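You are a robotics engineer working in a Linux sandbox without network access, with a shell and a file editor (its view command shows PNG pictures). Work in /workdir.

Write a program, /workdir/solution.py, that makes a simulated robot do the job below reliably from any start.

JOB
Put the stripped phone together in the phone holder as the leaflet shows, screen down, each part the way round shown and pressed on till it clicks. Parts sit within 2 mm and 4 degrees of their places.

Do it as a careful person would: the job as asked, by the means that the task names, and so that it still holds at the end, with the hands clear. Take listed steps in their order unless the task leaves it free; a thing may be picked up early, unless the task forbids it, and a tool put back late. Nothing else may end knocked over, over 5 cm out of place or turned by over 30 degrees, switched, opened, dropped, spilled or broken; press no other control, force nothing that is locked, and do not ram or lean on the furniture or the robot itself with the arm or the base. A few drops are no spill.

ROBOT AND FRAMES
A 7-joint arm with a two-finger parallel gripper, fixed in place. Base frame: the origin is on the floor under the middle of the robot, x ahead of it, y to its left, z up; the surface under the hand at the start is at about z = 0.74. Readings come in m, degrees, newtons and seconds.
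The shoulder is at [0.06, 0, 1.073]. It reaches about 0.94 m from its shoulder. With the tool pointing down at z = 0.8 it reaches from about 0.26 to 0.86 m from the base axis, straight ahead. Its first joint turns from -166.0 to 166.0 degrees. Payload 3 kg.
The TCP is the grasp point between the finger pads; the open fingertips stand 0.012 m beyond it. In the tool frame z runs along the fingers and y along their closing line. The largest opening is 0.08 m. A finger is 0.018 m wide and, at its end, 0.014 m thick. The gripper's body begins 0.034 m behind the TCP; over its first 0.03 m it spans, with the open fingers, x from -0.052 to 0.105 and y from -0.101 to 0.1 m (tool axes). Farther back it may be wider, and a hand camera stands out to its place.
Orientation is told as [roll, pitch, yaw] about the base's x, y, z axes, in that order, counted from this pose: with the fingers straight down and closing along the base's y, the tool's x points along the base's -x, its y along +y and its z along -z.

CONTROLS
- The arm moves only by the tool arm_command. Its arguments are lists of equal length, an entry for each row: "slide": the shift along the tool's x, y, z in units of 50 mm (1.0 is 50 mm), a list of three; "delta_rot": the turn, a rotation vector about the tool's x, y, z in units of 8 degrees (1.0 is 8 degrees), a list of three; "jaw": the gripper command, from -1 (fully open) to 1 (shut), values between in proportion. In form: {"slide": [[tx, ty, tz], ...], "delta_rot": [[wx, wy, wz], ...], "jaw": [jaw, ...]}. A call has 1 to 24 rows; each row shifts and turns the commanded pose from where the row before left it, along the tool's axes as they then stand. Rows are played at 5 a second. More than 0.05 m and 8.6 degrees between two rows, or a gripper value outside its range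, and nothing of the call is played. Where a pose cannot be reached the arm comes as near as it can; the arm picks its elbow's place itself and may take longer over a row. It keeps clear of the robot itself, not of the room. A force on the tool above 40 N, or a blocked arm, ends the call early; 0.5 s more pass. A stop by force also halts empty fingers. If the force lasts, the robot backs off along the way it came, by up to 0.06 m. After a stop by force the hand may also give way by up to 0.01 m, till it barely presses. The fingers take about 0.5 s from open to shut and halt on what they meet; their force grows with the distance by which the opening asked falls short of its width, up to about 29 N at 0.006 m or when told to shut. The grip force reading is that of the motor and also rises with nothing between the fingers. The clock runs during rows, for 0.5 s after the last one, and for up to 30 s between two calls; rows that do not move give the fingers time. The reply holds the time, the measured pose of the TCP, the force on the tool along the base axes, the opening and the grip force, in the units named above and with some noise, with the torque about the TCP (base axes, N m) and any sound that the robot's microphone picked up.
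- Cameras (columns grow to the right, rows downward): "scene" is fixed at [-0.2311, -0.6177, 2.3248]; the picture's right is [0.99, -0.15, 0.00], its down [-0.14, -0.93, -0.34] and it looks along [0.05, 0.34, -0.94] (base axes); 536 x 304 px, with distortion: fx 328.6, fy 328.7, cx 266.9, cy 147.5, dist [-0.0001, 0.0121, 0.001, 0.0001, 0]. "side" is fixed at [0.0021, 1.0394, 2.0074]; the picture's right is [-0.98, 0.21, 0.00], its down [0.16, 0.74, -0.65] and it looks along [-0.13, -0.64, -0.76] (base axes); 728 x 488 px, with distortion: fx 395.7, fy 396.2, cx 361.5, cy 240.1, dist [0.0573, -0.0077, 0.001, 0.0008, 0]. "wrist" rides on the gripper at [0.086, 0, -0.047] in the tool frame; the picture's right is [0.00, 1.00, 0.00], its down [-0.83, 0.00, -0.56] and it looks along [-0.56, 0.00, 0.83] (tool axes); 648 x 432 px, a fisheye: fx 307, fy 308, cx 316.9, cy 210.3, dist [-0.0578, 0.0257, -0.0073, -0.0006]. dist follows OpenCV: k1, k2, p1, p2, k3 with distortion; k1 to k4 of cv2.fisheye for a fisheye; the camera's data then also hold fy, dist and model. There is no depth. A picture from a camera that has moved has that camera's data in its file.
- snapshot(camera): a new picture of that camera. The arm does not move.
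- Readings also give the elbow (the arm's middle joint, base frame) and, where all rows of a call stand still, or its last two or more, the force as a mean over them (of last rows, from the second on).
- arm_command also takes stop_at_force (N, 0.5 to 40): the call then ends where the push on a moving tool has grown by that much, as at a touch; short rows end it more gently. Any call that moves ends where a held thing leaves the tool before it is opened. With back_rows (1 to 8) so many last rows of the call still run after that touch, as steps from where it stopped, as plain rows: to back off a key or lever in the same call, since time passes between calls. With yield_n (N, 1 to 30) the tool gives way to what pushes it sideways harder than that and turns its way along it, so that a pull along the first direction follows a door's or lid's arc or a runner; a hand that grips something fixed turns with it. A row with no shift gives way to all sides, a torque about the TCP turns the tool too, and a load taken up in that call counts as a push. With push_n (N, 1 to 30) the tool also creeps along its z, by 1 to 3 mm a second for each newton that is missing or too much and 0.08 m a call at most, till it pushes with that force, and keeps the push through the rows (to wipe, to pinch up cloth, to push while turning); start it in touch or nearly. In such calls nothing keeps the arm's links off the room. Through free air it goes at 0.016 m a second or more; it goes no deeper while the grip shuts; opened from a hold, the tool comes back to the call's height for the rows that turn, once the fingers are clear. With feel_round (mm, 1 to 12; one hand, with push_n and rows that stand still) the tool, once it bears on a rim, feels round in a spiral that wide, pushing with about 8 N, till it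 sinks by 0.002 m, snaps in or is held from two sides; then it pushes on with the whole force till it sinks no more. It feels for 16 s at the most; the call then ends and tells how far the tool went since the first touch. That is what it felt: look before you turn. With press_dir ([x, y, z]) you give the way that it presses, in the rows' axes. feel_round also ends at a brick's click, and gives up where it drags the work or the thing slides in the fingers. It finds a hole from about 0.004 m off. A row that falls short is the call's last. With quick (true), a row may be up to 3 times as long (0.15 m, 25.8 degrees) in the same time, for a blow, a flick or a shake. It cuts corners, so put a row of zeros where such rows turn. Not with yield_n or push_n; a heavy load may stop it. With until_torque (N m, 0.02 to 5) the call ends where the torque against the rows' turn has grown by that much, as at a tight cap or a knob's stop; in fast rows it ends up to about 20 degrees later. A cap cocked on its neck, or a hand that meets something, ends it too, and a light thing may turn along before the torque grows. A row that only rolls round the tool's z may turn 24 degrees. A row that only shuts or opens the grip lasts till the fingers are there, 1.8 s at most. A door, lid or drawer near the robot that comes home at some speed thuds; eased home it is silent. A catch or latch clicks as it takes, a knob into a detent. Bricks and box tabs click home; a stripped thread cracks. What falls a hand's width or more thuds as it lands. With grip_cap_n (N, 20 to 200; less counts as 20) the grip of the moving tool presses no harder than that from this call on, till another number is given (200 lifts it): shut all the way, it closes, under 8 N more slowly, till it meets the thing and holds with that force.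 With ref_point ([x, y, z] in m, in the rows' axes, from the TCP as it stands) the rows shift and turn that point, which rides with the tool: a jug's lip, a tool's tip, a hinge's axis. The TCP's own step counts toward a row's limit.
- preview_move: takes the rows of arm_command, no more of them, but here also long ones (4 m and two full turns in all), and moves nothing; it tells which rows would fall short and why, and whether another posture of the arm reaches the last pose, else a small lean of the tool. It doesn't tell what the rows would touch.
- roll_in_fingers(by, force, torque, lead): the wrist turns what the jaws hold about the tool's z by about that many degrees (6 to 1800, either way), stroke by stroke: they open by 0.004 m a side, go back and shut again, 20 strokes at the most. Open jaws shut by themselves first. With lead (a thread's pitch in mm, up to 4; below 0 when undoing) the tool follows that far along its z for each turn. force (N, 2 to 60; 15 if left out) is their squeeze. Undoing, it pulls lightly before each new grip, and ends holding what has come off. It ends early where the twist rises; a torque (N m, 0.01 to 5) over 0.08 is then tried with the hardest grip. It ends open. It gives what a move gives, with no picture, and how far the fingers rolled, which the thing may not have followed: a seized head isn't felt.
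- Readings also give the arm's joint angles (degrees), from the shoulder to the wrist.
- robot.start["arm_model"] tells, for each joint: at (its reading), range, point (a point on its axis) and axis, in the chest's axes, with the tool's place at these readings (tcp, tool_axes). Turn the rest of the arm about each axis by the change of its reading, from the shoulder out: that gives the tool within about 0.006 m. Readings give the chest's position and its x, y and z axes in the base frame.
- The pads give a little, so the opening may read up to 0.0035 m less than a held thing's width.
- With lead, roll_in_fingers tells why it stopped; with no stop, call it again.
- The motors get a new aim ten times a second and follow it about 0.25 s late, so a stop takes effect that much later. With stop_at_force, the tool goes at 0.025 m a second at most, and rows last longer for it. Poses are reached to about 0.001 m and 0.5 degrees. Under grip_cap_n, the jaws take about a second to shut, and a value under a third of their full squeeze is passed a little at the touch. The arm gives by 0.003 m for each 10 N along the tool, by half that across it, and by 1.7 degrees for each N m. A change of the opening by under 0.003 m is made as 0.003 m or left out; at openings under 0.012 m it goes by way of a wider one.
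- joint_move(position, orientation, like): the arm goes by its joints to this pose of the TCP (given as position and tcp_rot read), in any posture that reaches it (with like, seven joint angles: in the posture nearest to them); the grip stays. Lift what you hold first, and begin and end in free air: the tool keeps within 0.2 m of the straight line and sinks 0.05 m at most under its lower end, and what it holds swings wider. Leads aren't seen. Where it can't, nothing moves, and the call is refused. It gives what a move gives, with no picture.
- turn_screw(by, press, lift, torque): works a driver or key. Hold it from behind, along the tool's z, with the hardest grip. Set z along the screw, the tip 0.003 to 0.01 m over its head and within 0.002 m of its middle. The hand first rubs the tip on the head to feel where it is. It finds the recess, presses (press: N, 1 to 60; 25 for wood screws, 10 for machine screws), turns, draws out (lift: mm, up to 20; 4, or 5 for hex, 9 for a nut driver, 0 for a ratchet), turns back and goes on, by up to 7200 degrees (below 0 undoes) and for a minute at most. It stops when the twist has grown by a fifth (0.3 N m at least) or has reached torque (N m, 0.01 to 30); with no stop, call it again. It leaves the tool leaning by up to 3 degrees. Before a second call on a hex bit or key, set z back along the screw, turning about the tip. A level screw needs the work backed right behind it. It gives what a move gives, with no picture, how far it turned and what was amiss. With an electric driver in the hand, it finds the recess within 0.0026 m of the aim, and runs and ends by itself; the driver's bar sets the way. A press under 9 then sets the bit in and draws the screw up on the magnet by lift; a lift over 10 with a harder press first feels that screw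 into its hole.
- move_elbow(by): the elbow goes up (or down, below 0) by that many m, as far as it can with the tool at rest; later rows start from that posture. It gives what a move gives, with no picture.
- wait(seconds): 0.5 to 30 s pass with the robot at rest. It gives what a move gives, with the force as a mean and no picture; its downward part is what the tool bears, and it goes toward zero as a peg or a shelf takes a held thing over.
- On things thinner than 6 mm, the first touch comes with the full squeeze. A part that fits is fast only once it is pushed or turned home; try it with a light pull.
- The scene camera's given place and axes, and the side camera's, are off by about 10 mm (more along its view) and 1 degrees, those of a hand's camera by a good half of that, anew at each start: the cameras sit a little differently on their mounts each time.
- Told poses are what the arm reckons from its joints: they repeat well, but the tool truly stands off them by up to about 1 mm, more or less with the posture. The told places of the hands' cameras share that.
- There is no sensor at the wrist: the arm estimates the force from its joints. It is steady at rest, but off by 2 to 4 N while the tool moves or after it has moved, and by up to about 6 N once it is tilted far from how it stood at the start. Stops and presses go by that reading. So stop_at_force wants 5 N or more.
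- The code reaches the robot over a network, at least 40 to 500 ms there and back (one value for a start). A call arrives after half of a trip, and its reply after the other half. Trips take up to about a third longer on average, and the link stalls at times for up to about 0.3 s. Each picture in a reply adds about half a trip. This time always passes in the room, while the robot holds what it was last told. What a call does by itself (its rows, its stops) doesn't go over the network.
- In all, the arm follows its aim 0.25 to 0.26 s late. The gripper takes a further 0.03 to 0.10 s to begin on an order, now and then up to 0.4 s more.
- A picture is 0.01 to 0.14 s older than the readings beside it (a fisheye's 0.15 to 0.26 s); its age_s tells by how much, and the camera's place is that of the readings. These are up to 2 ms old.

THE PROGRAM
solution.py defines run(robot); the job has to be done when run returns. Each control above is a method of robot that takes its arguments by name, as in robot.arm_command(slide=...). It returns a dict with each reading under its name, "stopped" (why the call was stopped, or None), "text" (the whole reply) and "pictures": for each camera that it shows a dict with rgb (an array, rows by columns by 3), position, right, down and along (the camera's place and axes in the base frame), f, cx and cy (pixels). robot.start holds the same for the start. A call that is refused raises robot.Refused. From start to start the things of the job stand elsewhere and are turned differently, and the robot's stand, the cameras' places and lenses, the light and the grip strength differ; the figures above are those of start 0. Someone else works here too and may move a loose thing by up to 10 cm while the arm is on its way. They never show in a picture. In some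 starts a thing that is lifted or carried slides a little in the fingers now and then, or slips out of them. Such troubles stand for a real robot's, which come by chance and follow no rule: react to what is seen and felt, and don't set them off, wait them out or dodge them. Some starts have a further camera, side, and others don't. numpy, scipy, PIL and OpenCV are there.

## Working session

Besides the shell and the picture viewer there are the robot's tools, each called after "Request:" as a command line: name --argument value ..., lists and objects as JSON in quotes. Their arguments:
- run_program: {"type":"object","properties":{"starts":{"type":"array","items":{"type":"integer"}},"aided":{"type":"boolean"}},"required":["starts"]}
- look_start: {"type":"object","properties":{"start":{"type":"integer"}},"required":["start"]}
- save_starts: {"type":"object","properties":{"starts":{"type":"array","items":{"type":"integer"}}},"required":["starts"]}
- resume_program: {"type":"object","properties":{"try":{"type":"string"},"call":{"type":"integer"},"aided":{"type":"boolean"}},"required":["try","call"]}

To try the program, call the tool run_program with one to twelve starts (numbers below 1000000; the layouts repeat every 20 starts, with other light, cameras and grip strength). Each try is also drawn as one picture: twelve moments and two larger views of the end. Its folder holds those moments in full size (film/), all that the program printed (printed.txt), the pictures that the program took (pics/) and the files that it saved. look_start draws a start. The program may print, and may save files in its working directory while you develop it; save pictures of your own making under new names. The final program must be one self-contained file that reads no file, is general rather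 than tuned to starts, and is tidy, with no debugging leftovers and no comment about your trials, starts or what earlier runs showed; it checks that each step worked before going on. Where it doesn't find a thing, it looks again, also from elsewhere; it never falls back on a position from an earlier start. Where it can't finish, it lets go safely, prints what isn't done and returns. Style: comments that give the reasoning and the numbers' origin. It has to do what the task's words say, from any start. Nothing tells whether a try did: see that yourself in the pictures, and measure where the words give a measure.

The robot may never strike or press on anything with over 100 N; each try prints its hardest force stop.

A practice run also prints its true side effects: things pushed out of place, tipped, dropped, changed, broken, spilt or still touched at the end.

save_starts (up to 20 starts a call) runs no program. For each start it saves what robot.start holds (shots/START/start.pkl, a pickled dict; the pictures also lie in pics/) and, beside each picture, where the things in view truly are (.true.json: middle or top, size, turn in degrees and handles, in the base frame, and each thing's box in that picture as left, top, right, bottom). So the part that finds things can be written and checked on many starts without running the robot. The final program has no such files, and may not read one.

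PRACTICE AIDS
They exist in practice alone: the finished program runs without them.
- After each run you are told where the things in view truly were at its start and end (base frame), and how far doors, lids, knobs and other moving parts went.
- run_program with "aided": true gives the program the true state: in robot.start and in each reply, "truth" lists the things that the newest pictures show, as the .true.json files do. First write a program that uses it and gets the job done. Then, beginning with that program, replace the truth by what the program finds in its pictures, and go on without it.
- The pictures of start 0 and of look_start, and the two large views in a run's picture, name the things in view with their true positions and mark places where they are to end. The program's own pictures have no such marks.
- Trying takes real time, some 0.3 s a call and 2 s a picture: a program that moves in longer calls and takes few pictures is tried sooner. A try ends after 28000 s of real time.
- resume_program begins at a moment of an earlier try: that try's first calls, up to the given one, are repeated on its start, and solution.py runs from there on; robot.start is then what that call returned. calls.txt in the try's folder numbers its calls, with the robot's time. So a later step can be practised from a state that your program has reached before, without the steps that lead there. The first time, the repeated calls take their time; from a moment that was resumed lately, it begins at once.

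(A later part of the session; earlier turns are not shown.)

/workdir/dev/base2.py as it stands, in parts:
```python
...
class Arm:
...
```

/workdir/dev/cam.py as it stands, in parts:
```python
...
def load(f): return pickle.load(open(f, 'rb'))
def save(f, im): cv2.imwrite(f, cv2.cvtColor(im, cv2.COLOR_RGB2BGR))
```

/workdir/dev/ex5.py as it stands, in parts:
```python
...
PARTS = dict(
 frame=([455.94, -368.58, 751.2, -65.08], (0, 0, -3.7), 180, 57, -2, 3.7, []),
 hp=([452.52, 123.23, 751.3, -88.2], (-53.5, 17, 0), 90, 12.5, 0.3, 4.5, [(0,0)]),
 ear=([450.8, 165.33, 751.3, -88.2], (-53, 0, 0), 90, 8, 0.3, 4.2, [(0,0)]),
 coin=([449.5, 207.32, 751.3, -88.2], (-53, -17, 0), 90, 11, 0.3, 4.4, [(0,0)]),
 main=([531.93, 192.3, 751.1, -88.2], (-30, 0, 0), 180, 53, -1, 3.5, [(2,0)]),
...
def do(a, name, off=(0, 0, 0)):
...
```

```bash
cd /workdir; cat dev/base2.py; cat dev/ex5.py; cat dev/layouts.py; cat dev/sheet.py
```

```text
import numpy as np, cv2, pickle, json
from scipy.spatial.transform import Rotation as Rot
R0 = np.diag([-1.0, 1.0, -1.0])
CAM_T = np.array([86., 0, -47])
def rot_of(rpy): return Rot.from_euler('xyz', rpy, degrees=True).as_matrix() @ R0
def down(yaw, pitch=0, roll=0): return rot_of([roll, pitch, yaw])
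def rz(y): return Rot.from_euler('z', y, degrees=True).as_matrix()
LOG = open('log.txt', 'w')
def log(*a): print(*a, file=LOG); LOG.flush()
class Arm:
    def __init__(s, robot):
        s.r = robot; s.last = robot.start; s.jaw = -1.0; s.cp = s.p; s.cR = s.R; s.n = 0
    @property
    def p(s): return np.array(s.last['position'], float) * 1e3
    @property
    def R(s): return rot_of(s.last['tcp_rot'])
    def brief(s):
        r = s.last
        extra = [l for l in r['text'].split('\n') if l.split(':')[0] not in ('t','position','tcp_rot','force','moment','grip_width','grip_force','joint angles','elbow','chest position','chest axes','stops so far') and not l.startswith('joints allow')]
        return '#%d %s %s cz%.1f F%s M%s w%.1f g%.1f %s' % (s.n, np.round(s.p, 1), r['tcp_rot'], s.cp[2], r['force'], r['moment'], r['grip_width'] * 1e3, r['grip_force'], ' | '.join(extra))
    def go(s, p, R=None, step=40, turn=7.5, tail=0, free=True, **kw):
        p = np.array(p, float); R = s.cR if R is None else R
        while True:
            rv = Rot.from_matrix(s.cR.T @ R).as_rotvec()
            n = int(max(1, np.ceil(np.linalg.norm(p - s.cp) / step), np.ceil(np.degrees(np.linalg.norm(rv)) / turn)))
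            m = min(n, 24 - tail); sl, dr = [], []; d = (p - s.cp) / n
            for i in range(m):
                sl.append((s.cR.T @ d / 50).tolist()); dr.append((np.degrees(rv) / n / 8).tolist())
                s.cR = s.cR @ Rot.from_rotvec(rv / n).as_matrix(); s.cp = s.cp + d
            if m == n: sl += [[0,0,0]] * tail; dr += [[0,0,0]] * tail
            s.last = s.r.arm_command(slide=sl, delta_rot=dr, jaw=[s.jaw] * len(sl), **kw); s.n += 1
            if s.last['stopped']: s.cp = s.p; s.cR = s.R; log('STOP', s.brief()); return s.last
            if m == n: break
        if free:
            s.cp = s.p + np.clip(s.cp - s.p, -0.55, 0.55)
            e = np.degrees(Rot.from_matrix(s.cR @ s.R.T).as_rotvec())
            s.cR = Rot.from_rotvec(np.radians(np.clip(e, -0.3, 0.3))).as_matrix() @ s.R
        return s.last
    def exact(s, p, R, tol=0.22, tries=14):
        p = np.array(p, float)
        s.go(p, R, tail=1)
        for k in range(tries):
            if np.abs(s.p - p)[:2].max() < tol: break
            s.go(p + [0, 0, 6] + np.random.uniform(-2, 2, 3), R); s.go(p, R, tail=1)
    def width(s, w, n=3, **kw):
        s.jaw = 1 - w / 40
        s.last = s.r.arm_command(slide=[[0,0,0]] * n, delta_rot=[[0,0,0]] * n, jaw=[s.jaw] * n, **kw); s.n += 1
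    def snap(s, name):
        r = s.r.snapshot(camera='wrist'); s.n += 1
        pickle.dump(dict(pic=r['pictures']['wrist'], position=s.last['position'], tcp_rot=s.last['tcp_rot'], truth=r.get('truth'), w=s.last['grip_width']), open(name + '.pkl', 'wb'))
        return r
H = np.array([578.25, -85.63, 760.7]); HY = -90.12
# name: rest pose, seat (x,y,z over floor), grip turn, width, tip height, top, press points
PARTS = dict(
 frame=([455.94, -368.58, 751.2, -65.08], (0, 0, -3.7), 180, 57, -2, 3.7, []),
 hp=([452.52, 123.23, 751.3, -88.2], (-53.5, 17, 0), 90, 12.5, 0.3, 4.5, [(0,0)]),
 ear=([450.8, 165.33, 751.3, -88.2], (-53, 0, 0), 90, 8, 0.3, 4.2, [(0,0)]),
 coin=([449.5, 207.32, 751.3, -88.2], (-53, -17, 0), 90, 11, 0.3, 4.4, [(0,0)]),
 main=([531.93, 192.3, 751.1, -88.2], (-30, 0, 0), 180, 53, -1, 3.5, [(2,0)]),
 cam=([453.86, 81.34, 751.2, -88.2], (-36, 0, 1.2), 180, 11, 0.8, 6, [(0,0)]),
 chg=([535.06, 107.4, 751.0, -88.2], (53, 0, 0), 180, 43.5, -1, 4.2, [(0,0)]),
 cov=([624.04, 190.81, 751.1, -88.2], (-37.7, 0, 1.7), 180, 56, 0.3, 4, [(0,0)]),
 spk=([627.01, 110.33, 751.0, -88.2], (53.3, 0, 0), 180, 53.4, 1.5, 6, [(0,0)]),
 bat=([539.07, -329.5, 751.3, -65.1], (16, 0, 0), 180, 53.4, 1.0, 5.2, [(0,0)]),
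 shell=([622.36, -290.46, 751.1, -65.1], (0, 0, -1), 180, 60, 1, 8, [(0,0)]))
def truth(r, key):
    return [(t['centre'], t.get('yaw'), t.get('tilt'), t.get('foot_top_z')) for t in r.get('truth') or [] if key in t['name']]
KEY = dict(frame='frame', hp='headphone', ear='earpiece', coin='coin', main='main', cam='square', chg='charging b', cov='inner', spk='loud', bat='battery', shell='shell')
def descend(a, by, limit, n, stop_snap=False):
    s = ''
    for k in range(n):
        a.go(a.cp - [0, 0, by], step=0.5, tail=2, free=False)
        h = [l for l in a.last['text'].split('\n') if l.startswith('heard')]
        s += '%.1f:%.0fN%s ' % (a.p[2] - 12 - H[2], a.last['force'][2], h or '')
        if (stop_snap and h) or a.last['force'][2] > limit or a.last['stopped']: break
    log('   ', s, '| xy', np.round(rz(-HY) @ (a.p - H), 1)[:2])
def do(a, name, off=(0, 0, 0)):
    rest, seat, turn, w, tip, top, presses = PARTS[name]
    log('====', name, 'call', a.n)
    R = down(rest[3] + turn); g = np.array(rest[:3]) + [0, 0, 12 + tip]
    a.jaw = 1 - min(80, w + 8) / 40
    a.go(np.r_[a.cp[:2], 820]); a.go(np.r_[g[:2], 820], R); a.exact(g + [0, 0, 8], R); a.snap(name + '_0pre')
    a.go(g, R, step=2, tail=1)
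    a.width(0, n=8, grip_cap_n=20); gp = a.p; gR = a.R; log('grip', (gR.T @ (gp - g)).round(1), a.last['grip_width'], a.last['grip_force'])
    a.snap(name + '_1grip')
    a.go(g + [0, 0, 10], R, step=3); a.go(np.r_[g[:2], 800], R); log('lift', a.p.round(1), truth(a.snap(name + '_2lift'), KEY[name]))
    R = down(HY + turn + off[2]); t = H + rz(HY) @ (np.array(seat, float) + [off[0], off[1], 0]) + [0, 0, 12 + tip + gp[2] - g[2]]
    t[:2] += (rz(HY - rest[3]) @ (gR @ np.diag([1, 0, 0]) @ gR.T @ (gp - g)))[:2]
    a.go(np.r_[t[:2], 800], R); a.go(t + [0, 0, 12], R); a.exact(t + [0, 0, 7], R); log('hover; tip at seat %.1f' % (t[2] - 12 - H[2])); a.snap(name + '_3hover')
    a.go(t + [0, 0, 4.5], R, step=1, tail=2, free=False)
    descend(a, 1, 4, 10)
    a.snap(name + '_4down')
    a.width(w + 4, n=4)
    if 'heard' in a.last['text']: log(a.brief())
    a.go(a.p + [0, 0, 25], step=5, tail=2); log('up', truth(a.snap(name + '_5up'), KEY[name]))
    for q in presses:
        a.width(0, n=4)
        a.exact(H + rz(HY) @ (np.array(seat, float) + [q[0], q[1], top + 12 + 5]), R, tol=0.6)
        a.go(a.cp - [0, 0, 2], step=1)
        descend(a, 1.0, 22, 16, True)
        a.go(a.p + [0, 0, 25], step=5); a.width(60); log('up', truth(a.snap(name + '_6up'), KEY[name]))
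def run(robot):
    a = Arm(robot)
    for n in PARTS: do(a, n)
import pickle, json, numpy as np
OFF={'coin motor':(-63,-92),'grilled earpiece':(-21,-92),'headphone module':(21,-92),'square camera':(63,-92),'phone main board':(-45,-9.5),'narrow charging board':(40,-9.5),'inner cover':(-40,82.5),'long loudspeaker':(40,82.5),'small parts rest':(0,0)}
OFFL={'phone frame':(0,-91.5),'flat battery':(0,0),'phone back shell':(0,91.5),'large parts rest':(0,0)}
def r2(y): y=np.radians(y); return np.array([[np.cos(y),-np.sin(y)],[np.sin(y),np.cos(y)]])
def layout(i):
    T={}
    for c in ['scene','wrist','side']:
        for t in json.load(open(f'/workdir/shots/{i}/pics/000_{c}.true.json'))['things']:
            if 'size' in t: T[t['name']]=t
    out={}
    for O in (OFF,OFFL):
        c=[(np.array(T[n]['centre'][:2])*1e3-r2(T[n]['yaw'])@O[n],T[n]['yaw']) for n in O if n in T]
        if c:
            y=c[0][1]; m=np.mean([a for a,_ in c],0)
            for n in O: out[n]=(*(m+r2(y)@O[n]),y)
    return out,T
if __name__=='__main__':
  for i in range(20):
    L,T=layout(i); s=pickle.load(open(f'/workdir/shots/{i}/start.pkl','rb'))
    sh=np.array(s['arm_model']['point'][0][:2])*1e3
    f=lambda n:'%3.0f/%3.0f'%(np.hypot(*(np.array(L[n][:2])-sh)),(np.degrees(np.arctan2(L[n][1]-sh[1],L[n][0]-sh[0]))-L[n][2]-90)) if n in L else '  -    '
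    print('%2d'%i,sh,' '.join(n.split()[-1][:5]+' '+f(n) for n in ('inner cover','long loudspeaker','phone main board','narrow charging board','square camera','phone back shell','phone frame')), [round(L[n][2]) for n in ('small parts rest','large parts rest') if n in L])
import sys, glob, os; sys.path.insert(0,'dev')
from cam import *
d=sys.argv[1]; rows=[]; box=[int(v) for v in os.environ.get('BOX','250,385,250,350').split(',')]; k=float(os.environ.get('K',2.2))
for n in sys.argv[2:]:
    r=[]
    for f in sorted(glob.glob(f'{d}/{n}_*.pkl'))[:7]:
        im=cv2.resize(load(f)['pic']['rgb'][box[2]:box[3],box[0]:box[1]],None,fx=k,fy=k,interpolation=cv2.INTER_CUBIC)
        im=(255*(im/255.)**0.65).astype(np.uint8); cv2.putText(im,os.path.basename(f)[:-4],(3,12),0,0.45,(255,0,0),1); r.append(im)
    rows.append(np.hstack(r))
W=max(r.shape[1] for r in rows)
save('v/a.png',np.vstack([np.pad(r,((0,0),(0,W-r.shape[1]),(0,0))) for r in rows]))
```

```bash
cd /workdir; ls start0/pics runs/008_start0 | head -120; python dev/layouts.py; python - <<'E'
import pickle
s=pickle.load(open('shots/3/start.pkl','rb'))
for k,v in s.items():
    if k!='pictures': print(k,v)
for c,p in s['pictures'].items(): print(c,{k:(v if k!='rgb' else v.shape) for k,v in p.items()})
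E
```

```text
runs/008_start0:
bat_0pre.pkl
bat_1grip.pkl
bat_2lift.pkl
bat_3hover.pkl
bat_4down.pkl
bat_5up.pkl
bat_6up.pkl
calls.txt
cam_0pre.pkl
cam_1grip.pkl
cam_2lift.pkl
cam_3hover.pkl
cam_4down.pkl
cam_5up.pkl
cam_6up.pkl
chg_0pre.pkl
chg_1grip.pkl
chg_2lift.pkl
chg_3hover.pkl
chg_4down.pkl
chg_5up.pkl
chg_6up.pkl
coin_0pre.pkl
coin_1grip.pkl
coin_2lift.pkl
coin_3hover.pkl
coin_4down.pkl
coin_5up.pkl
coin_6up.pkl
cov_0pre.pkl
cov_1grip.pkl
cov_2lift.pkl
cov_3hover.pkl
cov_4down.pkl
cov_5up.pkl
cov_6up.pkl
ear_0pre.pkl
ear_1grip.pkl
ear_2lift.pkl
ear_3hover.pkl
ear_4down.pkl
ear_5up.pkl
ear_6up.pkl
film
film.png
frame_0pre.pkl
frame_1grip.pkl
frame_2lift.pkl
frame_3hover.pkl
frame_4down.pkl
frame_5up.pkl
hp_0pre.pkl
hp_1grip.pkl
hp_2lift.pkl
hp_3hover.pkl
hp_4down.pkl
hp_5up.pkl
hp_6up.pkl
log.txt
main_0pre.pkl
main_1grip.pkl
main_2lift.pkl
main_3hover.pkl
main_4down.pkl
main_5up.pkl
main_6up.pkl
pics
printed.txt
shell_0pre.pkl
shell_1grip.pkl
shell_2lift.pkl
shell_3hover.pkl
shell_4down.pkl
shell_5up.pkl
shell_6up.pkl
solution.py
spk_0pre.pkl
spk_1grip.pkl
spk_2lift.pkl
spk_3hover.pkl
spk_4down.pkl
spk_5up.pkl
spk_6up.pkl

start0/pics:
000_scene.json
000_scene.png
000_side.json
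000_side.png
000_wrist.json
000_wrist.png
 0 [60.  0.] cover 596/ 17 louds 578/  9 board 510/ 20 board 487/ 11 camer 402/ 10 shell 632/-52 frame 540/-68 [-88, -65]
 1 [60.  0.] cover 731/ 27 louds 698/ 21 board 652/ 31 board 613/ 24 camer 529/ 25 shell 683/-26 frame 524/-34 [-50, -36]
 2 [60.  0.] cover 653/ 14 louds 638/  7 board 566/ 17 board 547/  9 camer 462/  7 shell 649/ -5 frame 467/ -7 [-35, -65]
 3 [60.  0.] cover 675/  9 louds 667/  2 board 585/ 11 board 575/  3 camer 492/  1 shell 695/-23 frame 530/-30 [-35, -44]
 4 [60.  0.] cover 642/  7 louds 637/ -0 board 551/  9 board 545/ -0 camer 463/ -3 shell 707/-17 frame 535/-23 [-33, -54]
 5 [60.  0.] cover 790/ 32 louds 751/ 27 board 717/ 36 board 670/ 31 camer 588/ 33 shell 731/  5 frame 549/  7 [-57, -68]
 6 [60.  0.] cover 641/ 29 louds 606/ 22 board 565/ 34 board 522/ 26 camer 438/ 28 shell 596/-17 frame 425/-25 [-52, -45]
 7 [60.  0.] cover 666/ 25 louds 635/ 19 board 586/ 30 board 549/ 22 camer 464/ 23 shell 693/-22 frame 527/-29 [-51, -47]
 8 [60.  0.] cover 606/ 15 louds 591/  7 board 519/ 18 board 500/  9 camer 415/  7 shell 646/-23 frame 483/-31 [-42, -56]
 9 [60.  0.] cover 757/ 31 louds 720/ 25 board 682/ 35 board 637/ 29 camer 554/ 31 shell 803/ -9 frame 623/-12 [-61, -53]
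10 [60.  0.] cover 730/ 26 louds 698/ 21 board 651/ 30 board 613/ 24 camer 528/ 25 shell 743/-34 frame 601/-44 [-60, -32]
11 [60.  0.] cover 645/ 16 louds 627/  9 board 559/ 20 board 537/ 11 camer 452/ 10 shell 611/-15 frame 437/-21 [-32, -44]
12 [60.  0.] cover 637/ 14 louds 623/  6 board 550/ 16 board 532/  7 camer 447/  6 shell 696/-39 frame 566/-51 [-37, -23]
13 [60.  0.] cover 849/ 30 louds 812/ 25 board 773/ 33 board 730/ 28 camer 646/ 30 shell 734/ 13 frame 557/ 17 [-48, -68]
14 [60.  0.] cover 637/ 23 louds 610/ 16 board 555/ 27 board 522/ 19 camer 436/ 20 shell 735/-30 frame 584/-39 [-53, -39]
15 [60.  0.] cover 682/ 35 louds 639/ 29 board 612/ 40 board 560/ 34 camer 480/ 37 shell 577/  4 frame 395/  6 [-50, -63]
16 [60.  0.] cover 737/ 32 louds 697/ 27 board 663/ 37 board 616/ 30 camer 534/ 33 shell 678/-19 frame 508/-26 [-53, -40]
17 [60.  0.] cover 854/ 27 louds 820/ 22 board 776/ 31 board 736/ 25 camer 652/ 26 shell 732/ 16 frame 558/ 21 [-46, -71]
18 [60.  0.] cover 749/ 18 louds 728/ 12 board 663/ 21 board 639/ 13 camer 553/ 13 shell 800/-13 frame 623/-16 [-39, -45]
19 [60.  0.] cover 748/ 25 louds 718/ 19 board 668/ 28 board 632/ 22 camer 547/ 23 shell 746/-26 frame 586/-33 [-56, -37]
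stopped None
text t: 0.0
position: [0.3601, 0.1513, 1.0487]
tcp_rot: [0.0, 0.0, 0.1]
force: [0.0, 0.0, 0.0]
moment: [0.0, 0.0, 0.0]
grip_width: 0.0799
grip_force: 0.1
joint angles: [26.1, -37.4, 0.7, 157.1, 0.4, 60.3, 26.3]
elbow: [-0.054, -0.0549, 1.3739]
chest position: [-0.0001, 0.0001, 1.0729]
chest axes: [[1.0, 0.0004, 0.0], [-0.0004, 1.0, 0.0], [0.0, 0.0, 1.0]]
t 0.0
position [0.3601, 0.1513, 1.0487]
tcp_rot [0.0, 0.0, 0.1]
force [0.0, 0.0, 0.0]
moment [0.0, 0.0, 0.0]
grip_width 0.0799
grip_force 0.1
joint angles [26.1, -37.4, 0.7, 157.1, 0.4, 60.3, 26.3]
elbow [-0.054, -0.0549, 1.3739]
chest position [-0.0001, 0.0001, 1.0729]
chest axes [[1.0, 0.0004, 0.0], [-0.0004, 1.0, 0.0], [0.0, 0.0, 1.0]]
arm_model {'at': [26.05, -37.41, 0.66, 157.07, 0.44, 60.31, 26.27], 'range': [[-164.0, 164.0], [-99.0, 99.0], [-164.0, 164.0], [6.0, 174.0], [-164.0, 164.0], [-33.0, 179.0], [-209.0, 119.0]], 'point': [[0.06, 0.0, 0.0], [0.06, 0.0, 0.0], [-0.1125, -0.0843, 0.251], [-0.054, -0.0547, 0.3011], [0.2813, 0.1121, 0.1827], [0.2813, 0.1121, 0.1827], [0.3602, 0.1512, 0.0758]], 'axis': [[0.0, 0.0, 1.0], [-0.4392, 0.8984, 0.0], [-0.5458, -0.2668, 0.7943], [-0.4474, 0.8943, -0.007], [0.7787, 0.3856, -0.4949], [-0.444, 0.8961, -0.0003], [0.0004, -0.0001, -1.0]], 'slides': [False, False, False, False, False, False, False], 'tcp': [0.3602, 0.1512, -0.0242], 'tool_axes': [[-1.0, -0.0016, -0.0004], [-0.0016, 1.0, -0.0001], [0.0004, -0.0001, -1.0]]}
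scene {'position': array([-0.8747,  0.8539,  1.8201]), 'right': array([-0.8126, -0.5828,  0.    ]), 'down': array([-0.3722,  0.5189, -0.7696]), 'along': array([ 0.4485, -0.6254, -0.6385]), 'f': 300.8, 'cx': 266.9, 'cy': 147.5, 'fy': 300.9, 'dist': array([-0.0001,  0.0121,  0.001 ,  0.0001,  0.    ]), 'model': 'radial', 'age_s': 0.024, 'rgb': (304, 536, 3)}
wrist {'position': array([0.2743, 0.1515, 1.0963]), 'right': array([-1.7e-03,  1.0e+00,  1.0e-04]), 'down': array([0.8272, 0.0014, 0.562 ]), 'along': array([ 0.562 ,  0.001 , -0.8272]), 'f': 307.0, 'cx': 316.9, 'cy': 210.3, 'fy': 308.0, 'dist': array([-0.0578,  0.0257, -0.0073, -0.0006]), 'model': 'fisheye', 'age_s': 0.163, 'rgb': (432, 648, 3)}
side {'position': array([ 0.9048, -1.5862,  2.2672]), 'right': array([0.831 , 0.5563, 0.    ]), 'down': array([ 0.3378, -0.5045, -0.7946]), 'along': array([-0.442 ,  0.6603, -0.6072]), 'f': 639.1, 'cx': 361.5, 'cy': 240.1, 'fy': 639.9, 'dist': array([ 0.0573, -0.0077,  0.001 ,  0.0008,  0.    ]), 'model': 'radial', 'age_s': 0.037, 'rgb': (488, 728, 3)}
```

View /workdir/start0/pics/000_wrist.png

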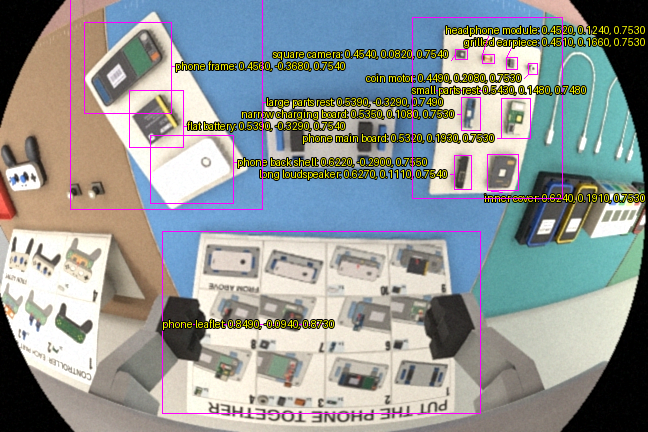

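View /workdir/start0/pics/000_scene.png

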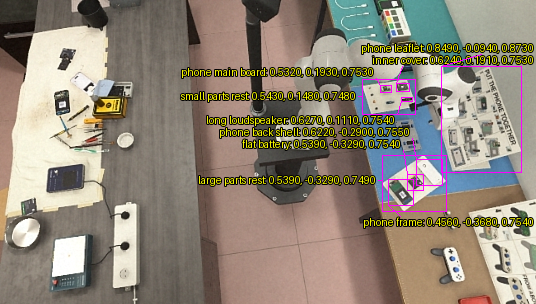

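```bash
cd /workdir; python - <<'E'
import sys; sys.path.insert(0,'dev')
from cam import *
ims=[]
for i in range(20):
    s=load(f'shots/{i}/start.pkl'); im=cv2.resize(s['pictures']['wrist']['rgb'],(432,288),interpolation=cv2.INTER_AREA); cv2.putText(im,str(i),(5,20),0,0.7,(255,255,0),2); ims.append(im)
save('v/a.png',np.vstack([np.hstack(ims[k*4:k*4+4]) for k in range(5)]))
E
python -c "
import json;d=json.load(open('/workdir/shots/0/pics/000_wrist.true.json'))
for t in d['things']: print(t)"
```

```text
{'name': 'phone frame', 'centre': [0.456, -0.368, 0.754], 'size': [0.123, 0.057, 0.006], 'yaw': -65.0, 'tilt': 0, 'foot_top_z': [0.751, 0.757], 'box': [84, 22, 171, 113]}
{'name': 'coin motor', 'centre': [0.449, 0.208, 0.753], 'size': [0.011, 0.011, 0.004], 'yaw': -88.0, 'tilt': 0, 'foot_top_z': [0.751, 0.755], 'box': [528, 63, 537, 74]}
{'name': 'grilled earpiece', 'centre': [0.451, 0.166, 0.753], 'size': [0.008, 0.013, 0.004], 'yaw': -88.0, 'tilt': 0, 'foot_top_z': [0.751, 0.755], 'box': [506, 57, 517, 69]}
{'name': 'headphone module', 'centre': [0.452, 0.124, 0.753], 'size': [0.012, 0.008, 0.004], 'yaw': -88.0, 'tilt': 0, 'foot_top_z': [0.751, 0.755], 'box': [482, 54, 494, 63]}
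{'name': 'phone main board', 'centre': [0.532, 0.193, 0.753], 'size': [0.03, 0.053, 0.003], 'yaw': -88.0, 'tilt': 0, 'foot_top_z': [0.751, 0.754], 'box': [501, 98, 530, 138]}
{'name': 'square camera', 'centre': [0.454, 0.082, 0.754], 'size': [0.011, 0.011, 0.006], 'yaw': -88.0, 'tilt': 0, 'foot_top_z': [0.751, 0.757], 'box': [455, 49, 467, 59]}
{'name': 'narrow charging board', 'centre': [0.535, 0.108, 0.753], 'size': [0.013, 0.044, 0.004], 'yaw': -88.0, 'tilt': 0, 'foot_top_z': [0.751, 0.755], 'box': [461, 97, 480, 130]}
{'name': 'inner cover', 'centre': [0.624, 0.191, 0.753], 'size': [0.045, 0.056, 0.004], 'yaw': -88.0, 'tilt': 0, 'foot_top_z': [0.751, 0.755], 'box': [487, 154, 518, 190]}
{'name': 'long loudspeaker', 'centre': [0.627, 0.111, 0.754], 'size': [0.015, 0.053, 0.006], 'yaw': -88.0, 'tilt': 0, 'foot_top_z': [0.751, 0.757], 'box': [454, 155, 471, 189]}
{'name': 'flat battery', 'centre': [0.539, -0.329, 0.754], 'size': [0.057, 0.053, 0.005], 'yaw': -65.0, 'tilt': 0, 'foot_top_z': [0.751, 0.756], 'box': [129, 90, 183, 147]}
{'name': 'phone back shell', 'centre': [0.622, -0.29, 0.755], 'size': [0.126, 0.06, 0.008], 'yaw': -65.0, 'tilt': 0, 'foot_top_z': [0.751, 0.759], 'box': [150, 135, 233, 203]}
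{'name': 'large parts rest', 'centre': [0.539, -0.329, 0.749], 'size': [0.16, 0.27, 0.018], 'yaw': -65.0, 'tilt': 0, 'foot_top_z': [0.74, 0.758], 'box': [70, -8, 262, 209]}
{'name': 'phone leaflet', 'centre': [0.849, -0.094, 0.873], 'size': [0.42, 0.193, 0.265], 'yaw': -93.0, 'tilt': 0, 'foot_top_z': [0.74, 1.005], 'box': [162, 231, 480, 413]}
{'name': 'small parts rest', 'centre': [0.543, 0.148, 0.748], 'size': [0.17, 0.25, 0.015], 'yaw': -88.0, 'tilt': 0, 'foot_top_z': [0.74, 0.755], 'box': [412, 17, 562, 198]}
```

View /workdir/v/a.png

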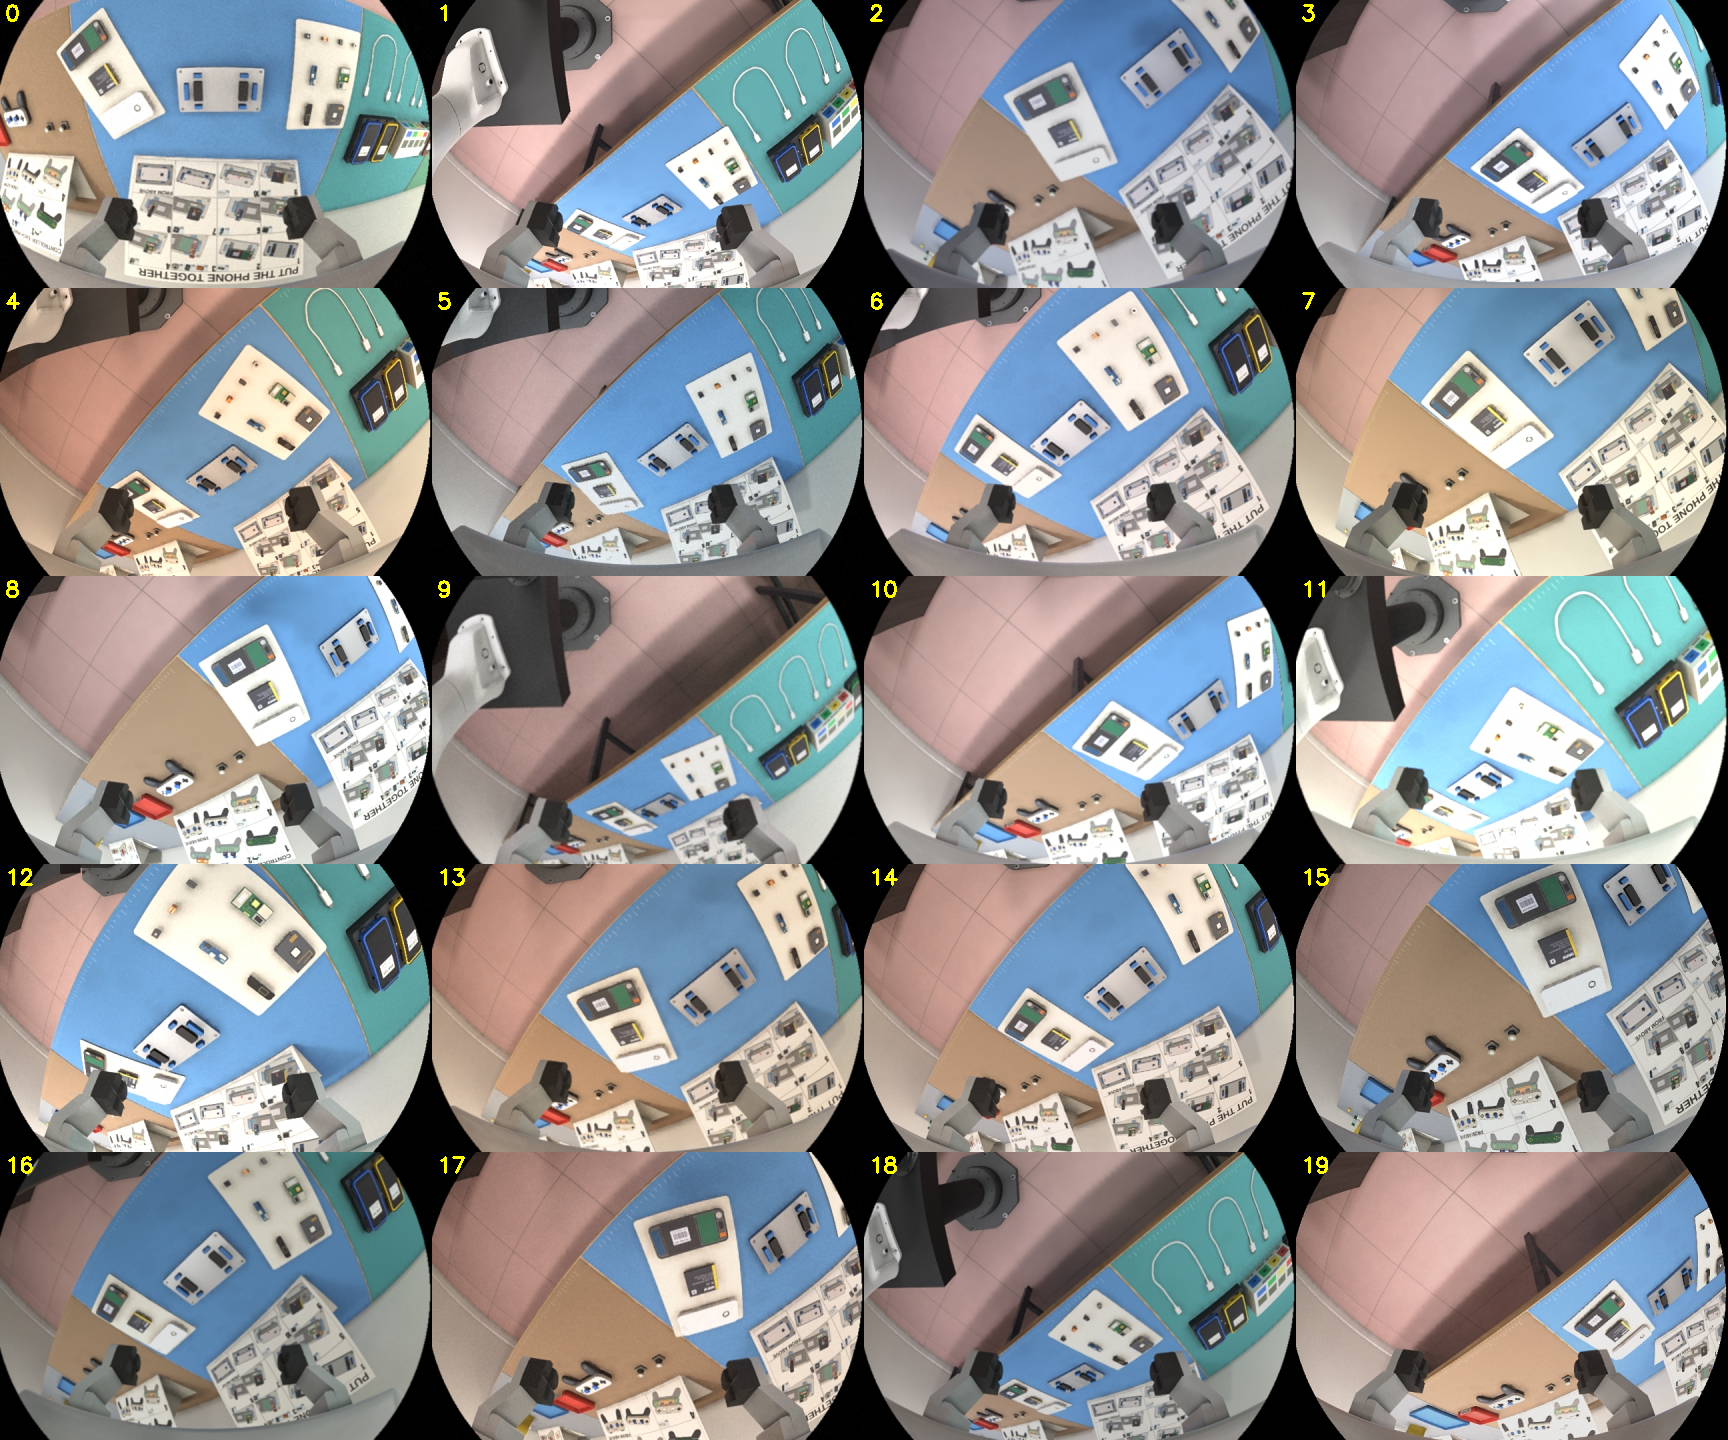

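```bash
cd /workdir; K=1.9 python dev/sheet.py runs/008_start0 hp ear coin cam chg spk; cp v/a.png v/b.png; BOX=170,465,170,380 K=0.9 python dev/sheet.py runs/008_start0 frame main cov bat shell
```

```text
(no output)
```

View /workdir/v/b.png

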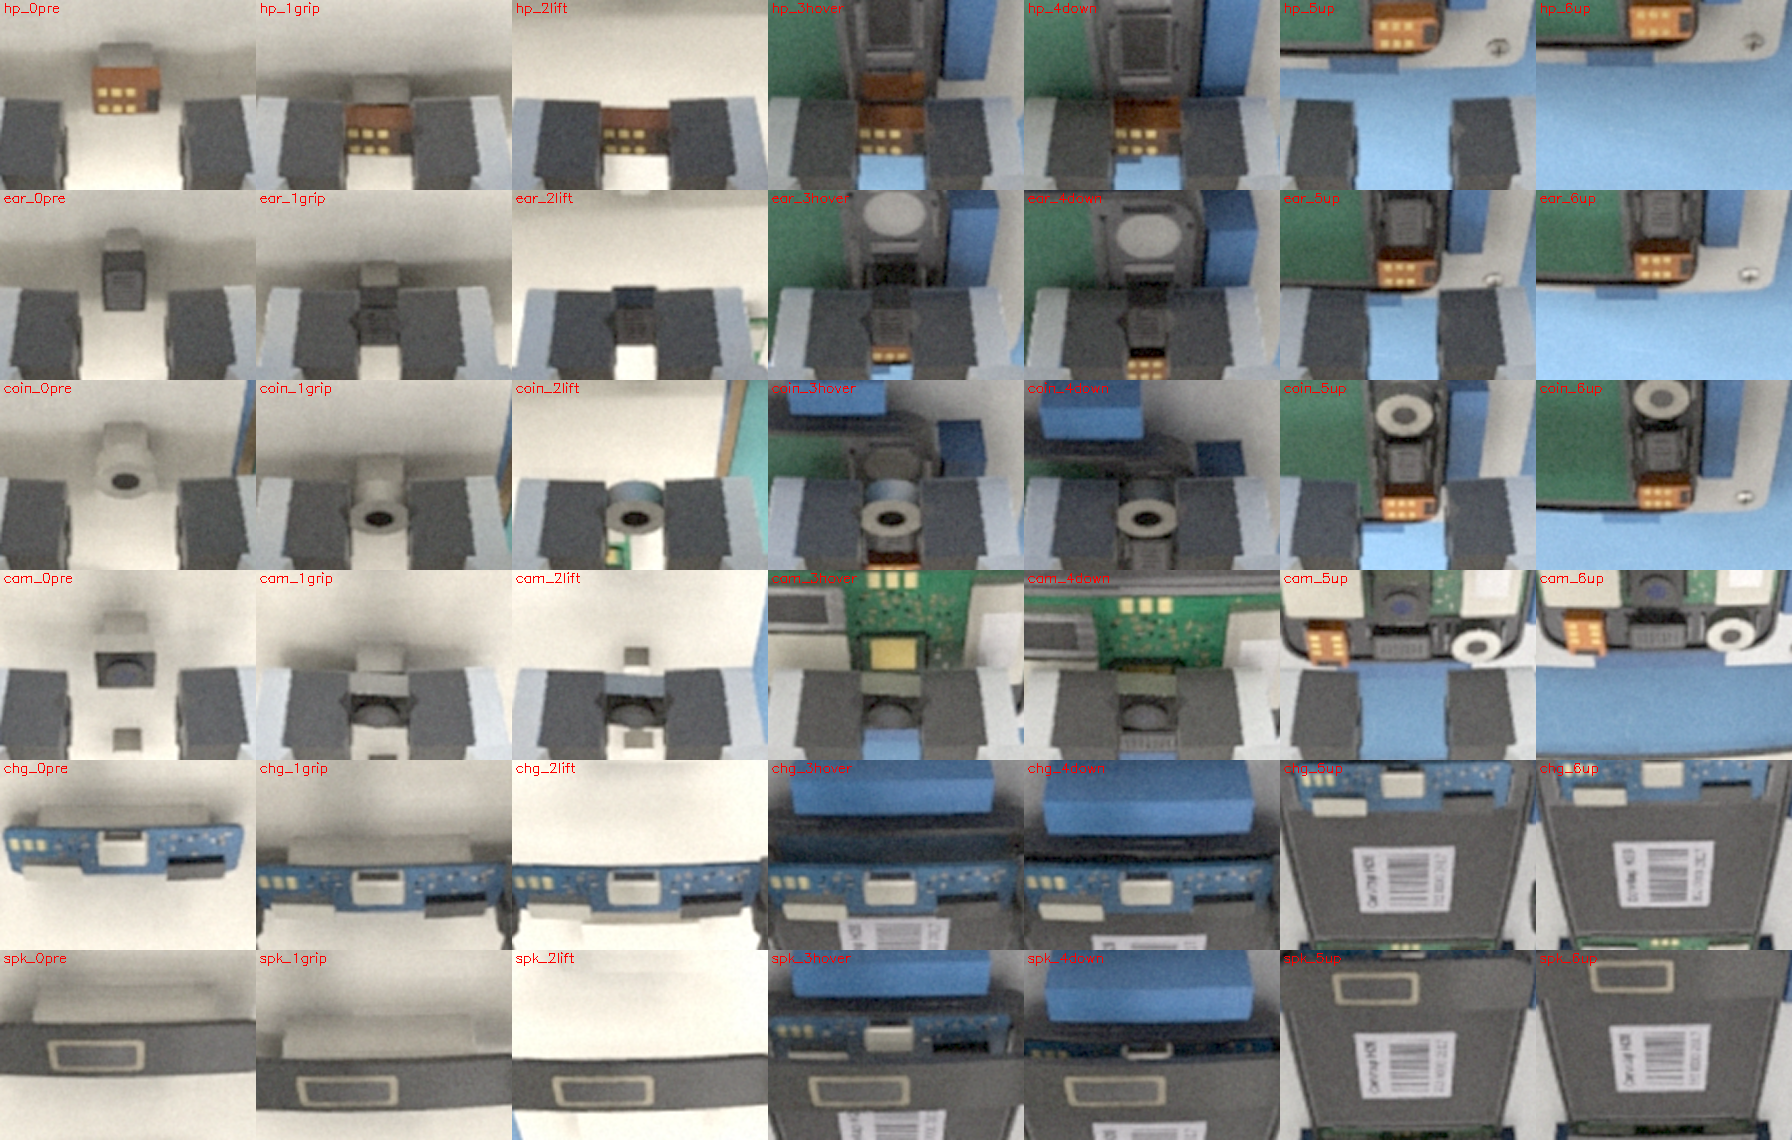

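View /workdir/v/a.png

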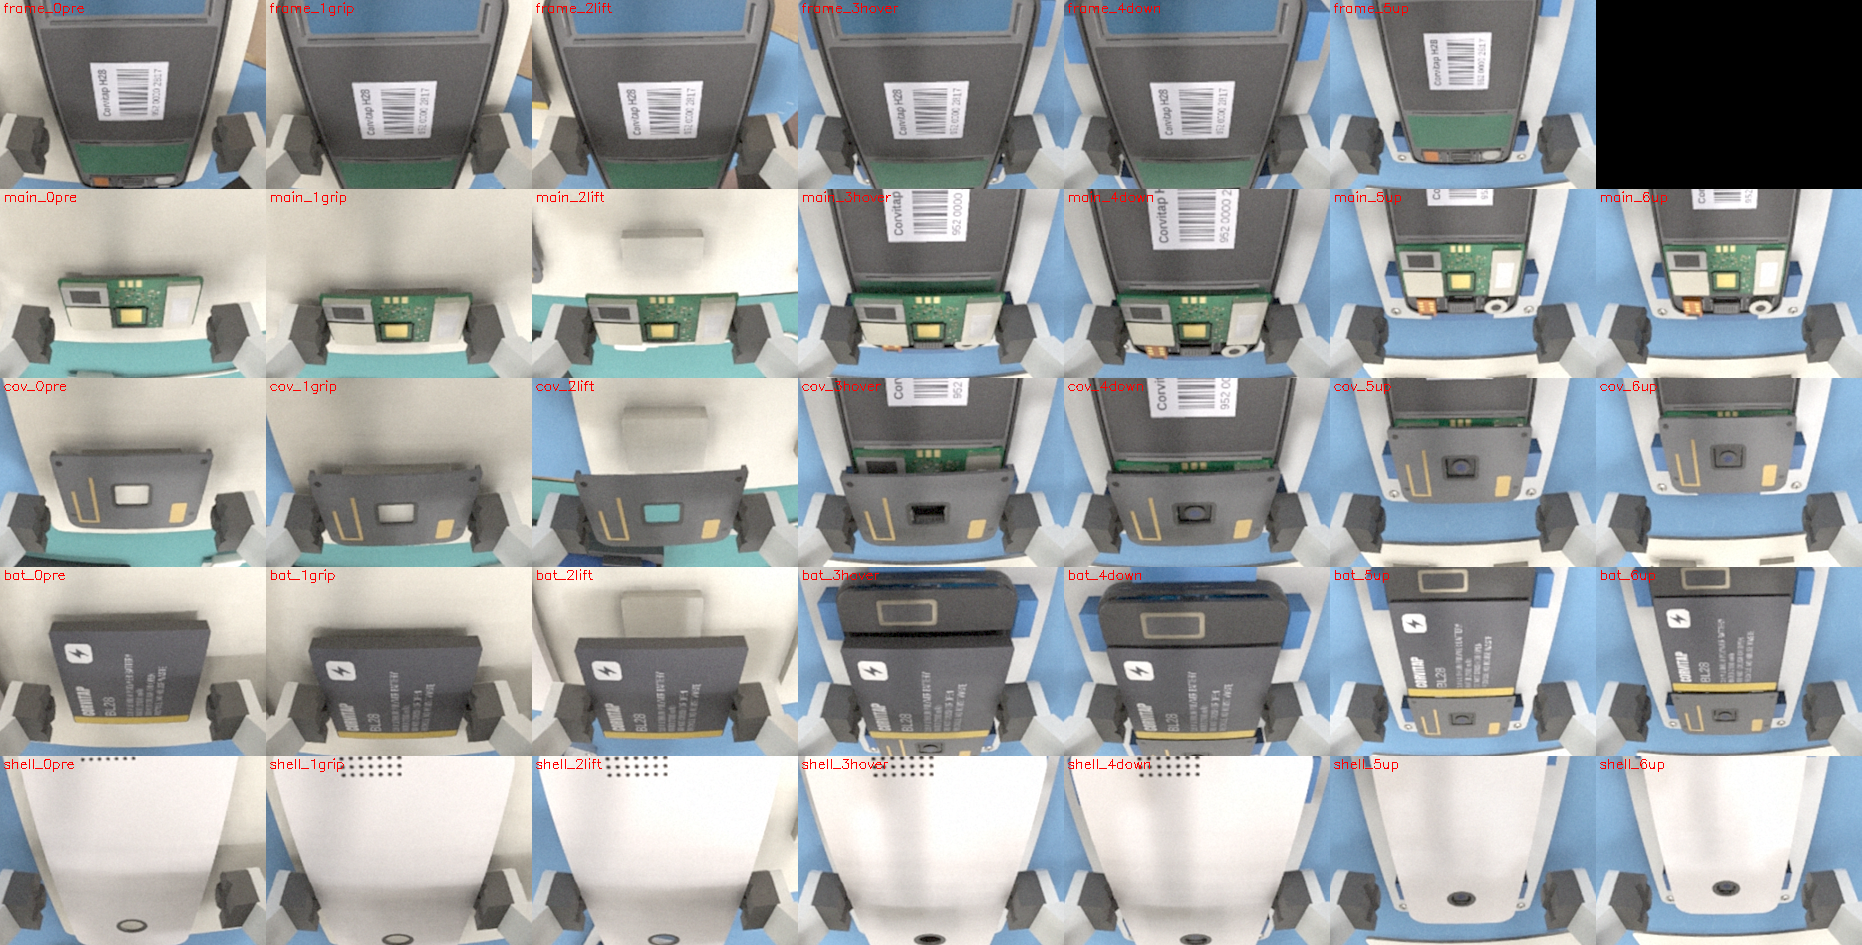

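```bash
cd /workdir; python - <<'E'
import json,glob
S={}
for f in glob.glob('shots/*/pics/*.true.json'):
    for t in json.load(open(f))['things']:
        if 'size' in t: S.setdefault(t['name'],set()).add((tuple(t['size']),tuple(t['foot_top_z'])))
for k,v in S.items(): print(k,v)
E
cat dev/base2.py dev/ex5.py > solution.py
cat >> solution.py <<'E'
_snap = Arm.snap
def snap(s, name):
    if name.endswith(('5up','6up')): return _snap(s, name)
    return {}
Arm.snap = snap
def run(robot):
    a = Arm(robot); a.jaw = 1 - robot.start['grip_width']*1e3/40
    for n in list(PARTS)[1:]: do(a, n, (0.9, 0.0, 0))
E
```

```text
phone frame {((0.123, 0.057, 0.006), (0.751, 0.757))}
coin motor {((0.011, 0.011, 0.004), (0.751, 0.755))}
grilled earpiece {((0.008, 0.013, 0.004), (0.751, 0.755))}
headphone module {((0.012, 0.008, 0.004), (0.751, 0.755))}
phone main board {((0.03, 0.053, 0.003), (0.751, 0.754))}
square camera {((0.011, 0.011, 0.006), (0.751, 0.757))}
narrow charging board {((0.013, 0.044, 0.004), (0.751, 0.755))}
inner cover {((0.045, 0.056, 0.004), (0.751, 0.755))}
long loudspeaker {((0.015, 0.053, 0.006), (0.751, 0.757))}
flat battery {((0.057, 0.053, 0.005), (0.751, 0.756))}
phone back shell {((0.126, 0.06, 0.008), (0.751, 0.759))}
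large parts rest {((0.16, 0.27, 0.018), (0.74, 0.758))}
small parts rest {((0.17, 0.25, 0.015), (0.74, 0.755))}
worn thumb stick {((0.026, 0.024, 0.025), (0.74, 0.765))}
small plug {((0.012, 0.008, 0.04), (0.74, 0.748))}
large plug {((0.016, 0.009, 0.042), (0.74, 0.749))}
phone leaflet {((0.42, 0.193, 0.265), (0.74, 1.005))}
new thumb stick {((0.026, 0.024, 0.025), (0.753, 0.778))}
blue phone {((0.068, 0.136, 0.014), (0.762, 0.776))}
```

Request:
resume_program --try "008_start0" --call 43 --aided true

```text
start 0: the program ran to its end; ended at 559 s after 422 calls; force stops 0; side effects: none; picture: runs/010_start0/film.png
truly, at the start (base frame, m): phone frame middle [0.456, -0.368, 0.754], turned -65.0 degrees; coin motor middle [0.449, 0.208, 0.753], turned -88.0 degrees; grilled earpiece middle [0.451, 0.166, 0.753], turned -88.0 degrees; headphone module middle [0.452, 0.124, 0.753], turned -88.0 degrees; phone main board middle [0.532, 0.193, 0.753], turned -88.0 degrees; square camera middle [0.454, 0.082, 0.754], turned -88.0 degrees; narrow charging board middle [0.535, 0.108, 0.753], turned -88.0 degrees; inner cover middle [0.624, 0.191, 0.753], turned -88.0 degrees; long loudspeaker middle [0.627, 0.111, 0.754], turned -88.0 degrees; flat battery middle [0.539, -0.329, 0.754], turned -65.0 degrees; phone back shell middle [0.622, -0.29, 0.755], turned -65.0 degrees; large parts rest middle [0.539, -0.329, 0.749], turned -65.0 degrees; phone leaflet middle [0.849, -0.094, 0.873], turned -93.0 degrees; small parts rest middle [0.543, 0.148, 0.748], turned -88.0 degrees
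truly, at the end (base frame, m): phone frame middle [0.578, -0.085, 0.76], turned -90.0 degrees; phone main board middle [0.578, -0.055, 0.762], turned -90.0 degrees; square camera middle [0.578, -0.049, 0.765], turned -90.0 degrees; narrow charging board middle [0.578, -0.138, 0.763], turned -90.0 degrees; inner cover middle [0.578, -0.048, 0.765], turned -90.0 degrees; long loudspeaker middle [0.578, -0.139, 0.764], turned -89.0 degrees; flat battery middle [0.578, -0.101, 0.763], turned -90.0 degrees; phone back shell middle [0.579, -0.086, 0.765], turned -90.0 degrees; small parts rest middle [0.543, 0.148, 0.748], turned -88.0 degrees; large parts rest middle [0.539, -0.329, 0.749], turned -65.0 degrees; phone leaflet middle [0.849, -0.094, 0.873], turned -93.0 degrees; small plug middle [0.553, 0.285, 0.744], turned -90.0 degrees; worn thumb stick middle [0.648, -0.495, 0.753], turned -90.0 degrees; blue phone middle [0.696, 0.33, 0.769], turned -90.0 degrees; charging lead middle [0.454, 0.335, 0.742]
```

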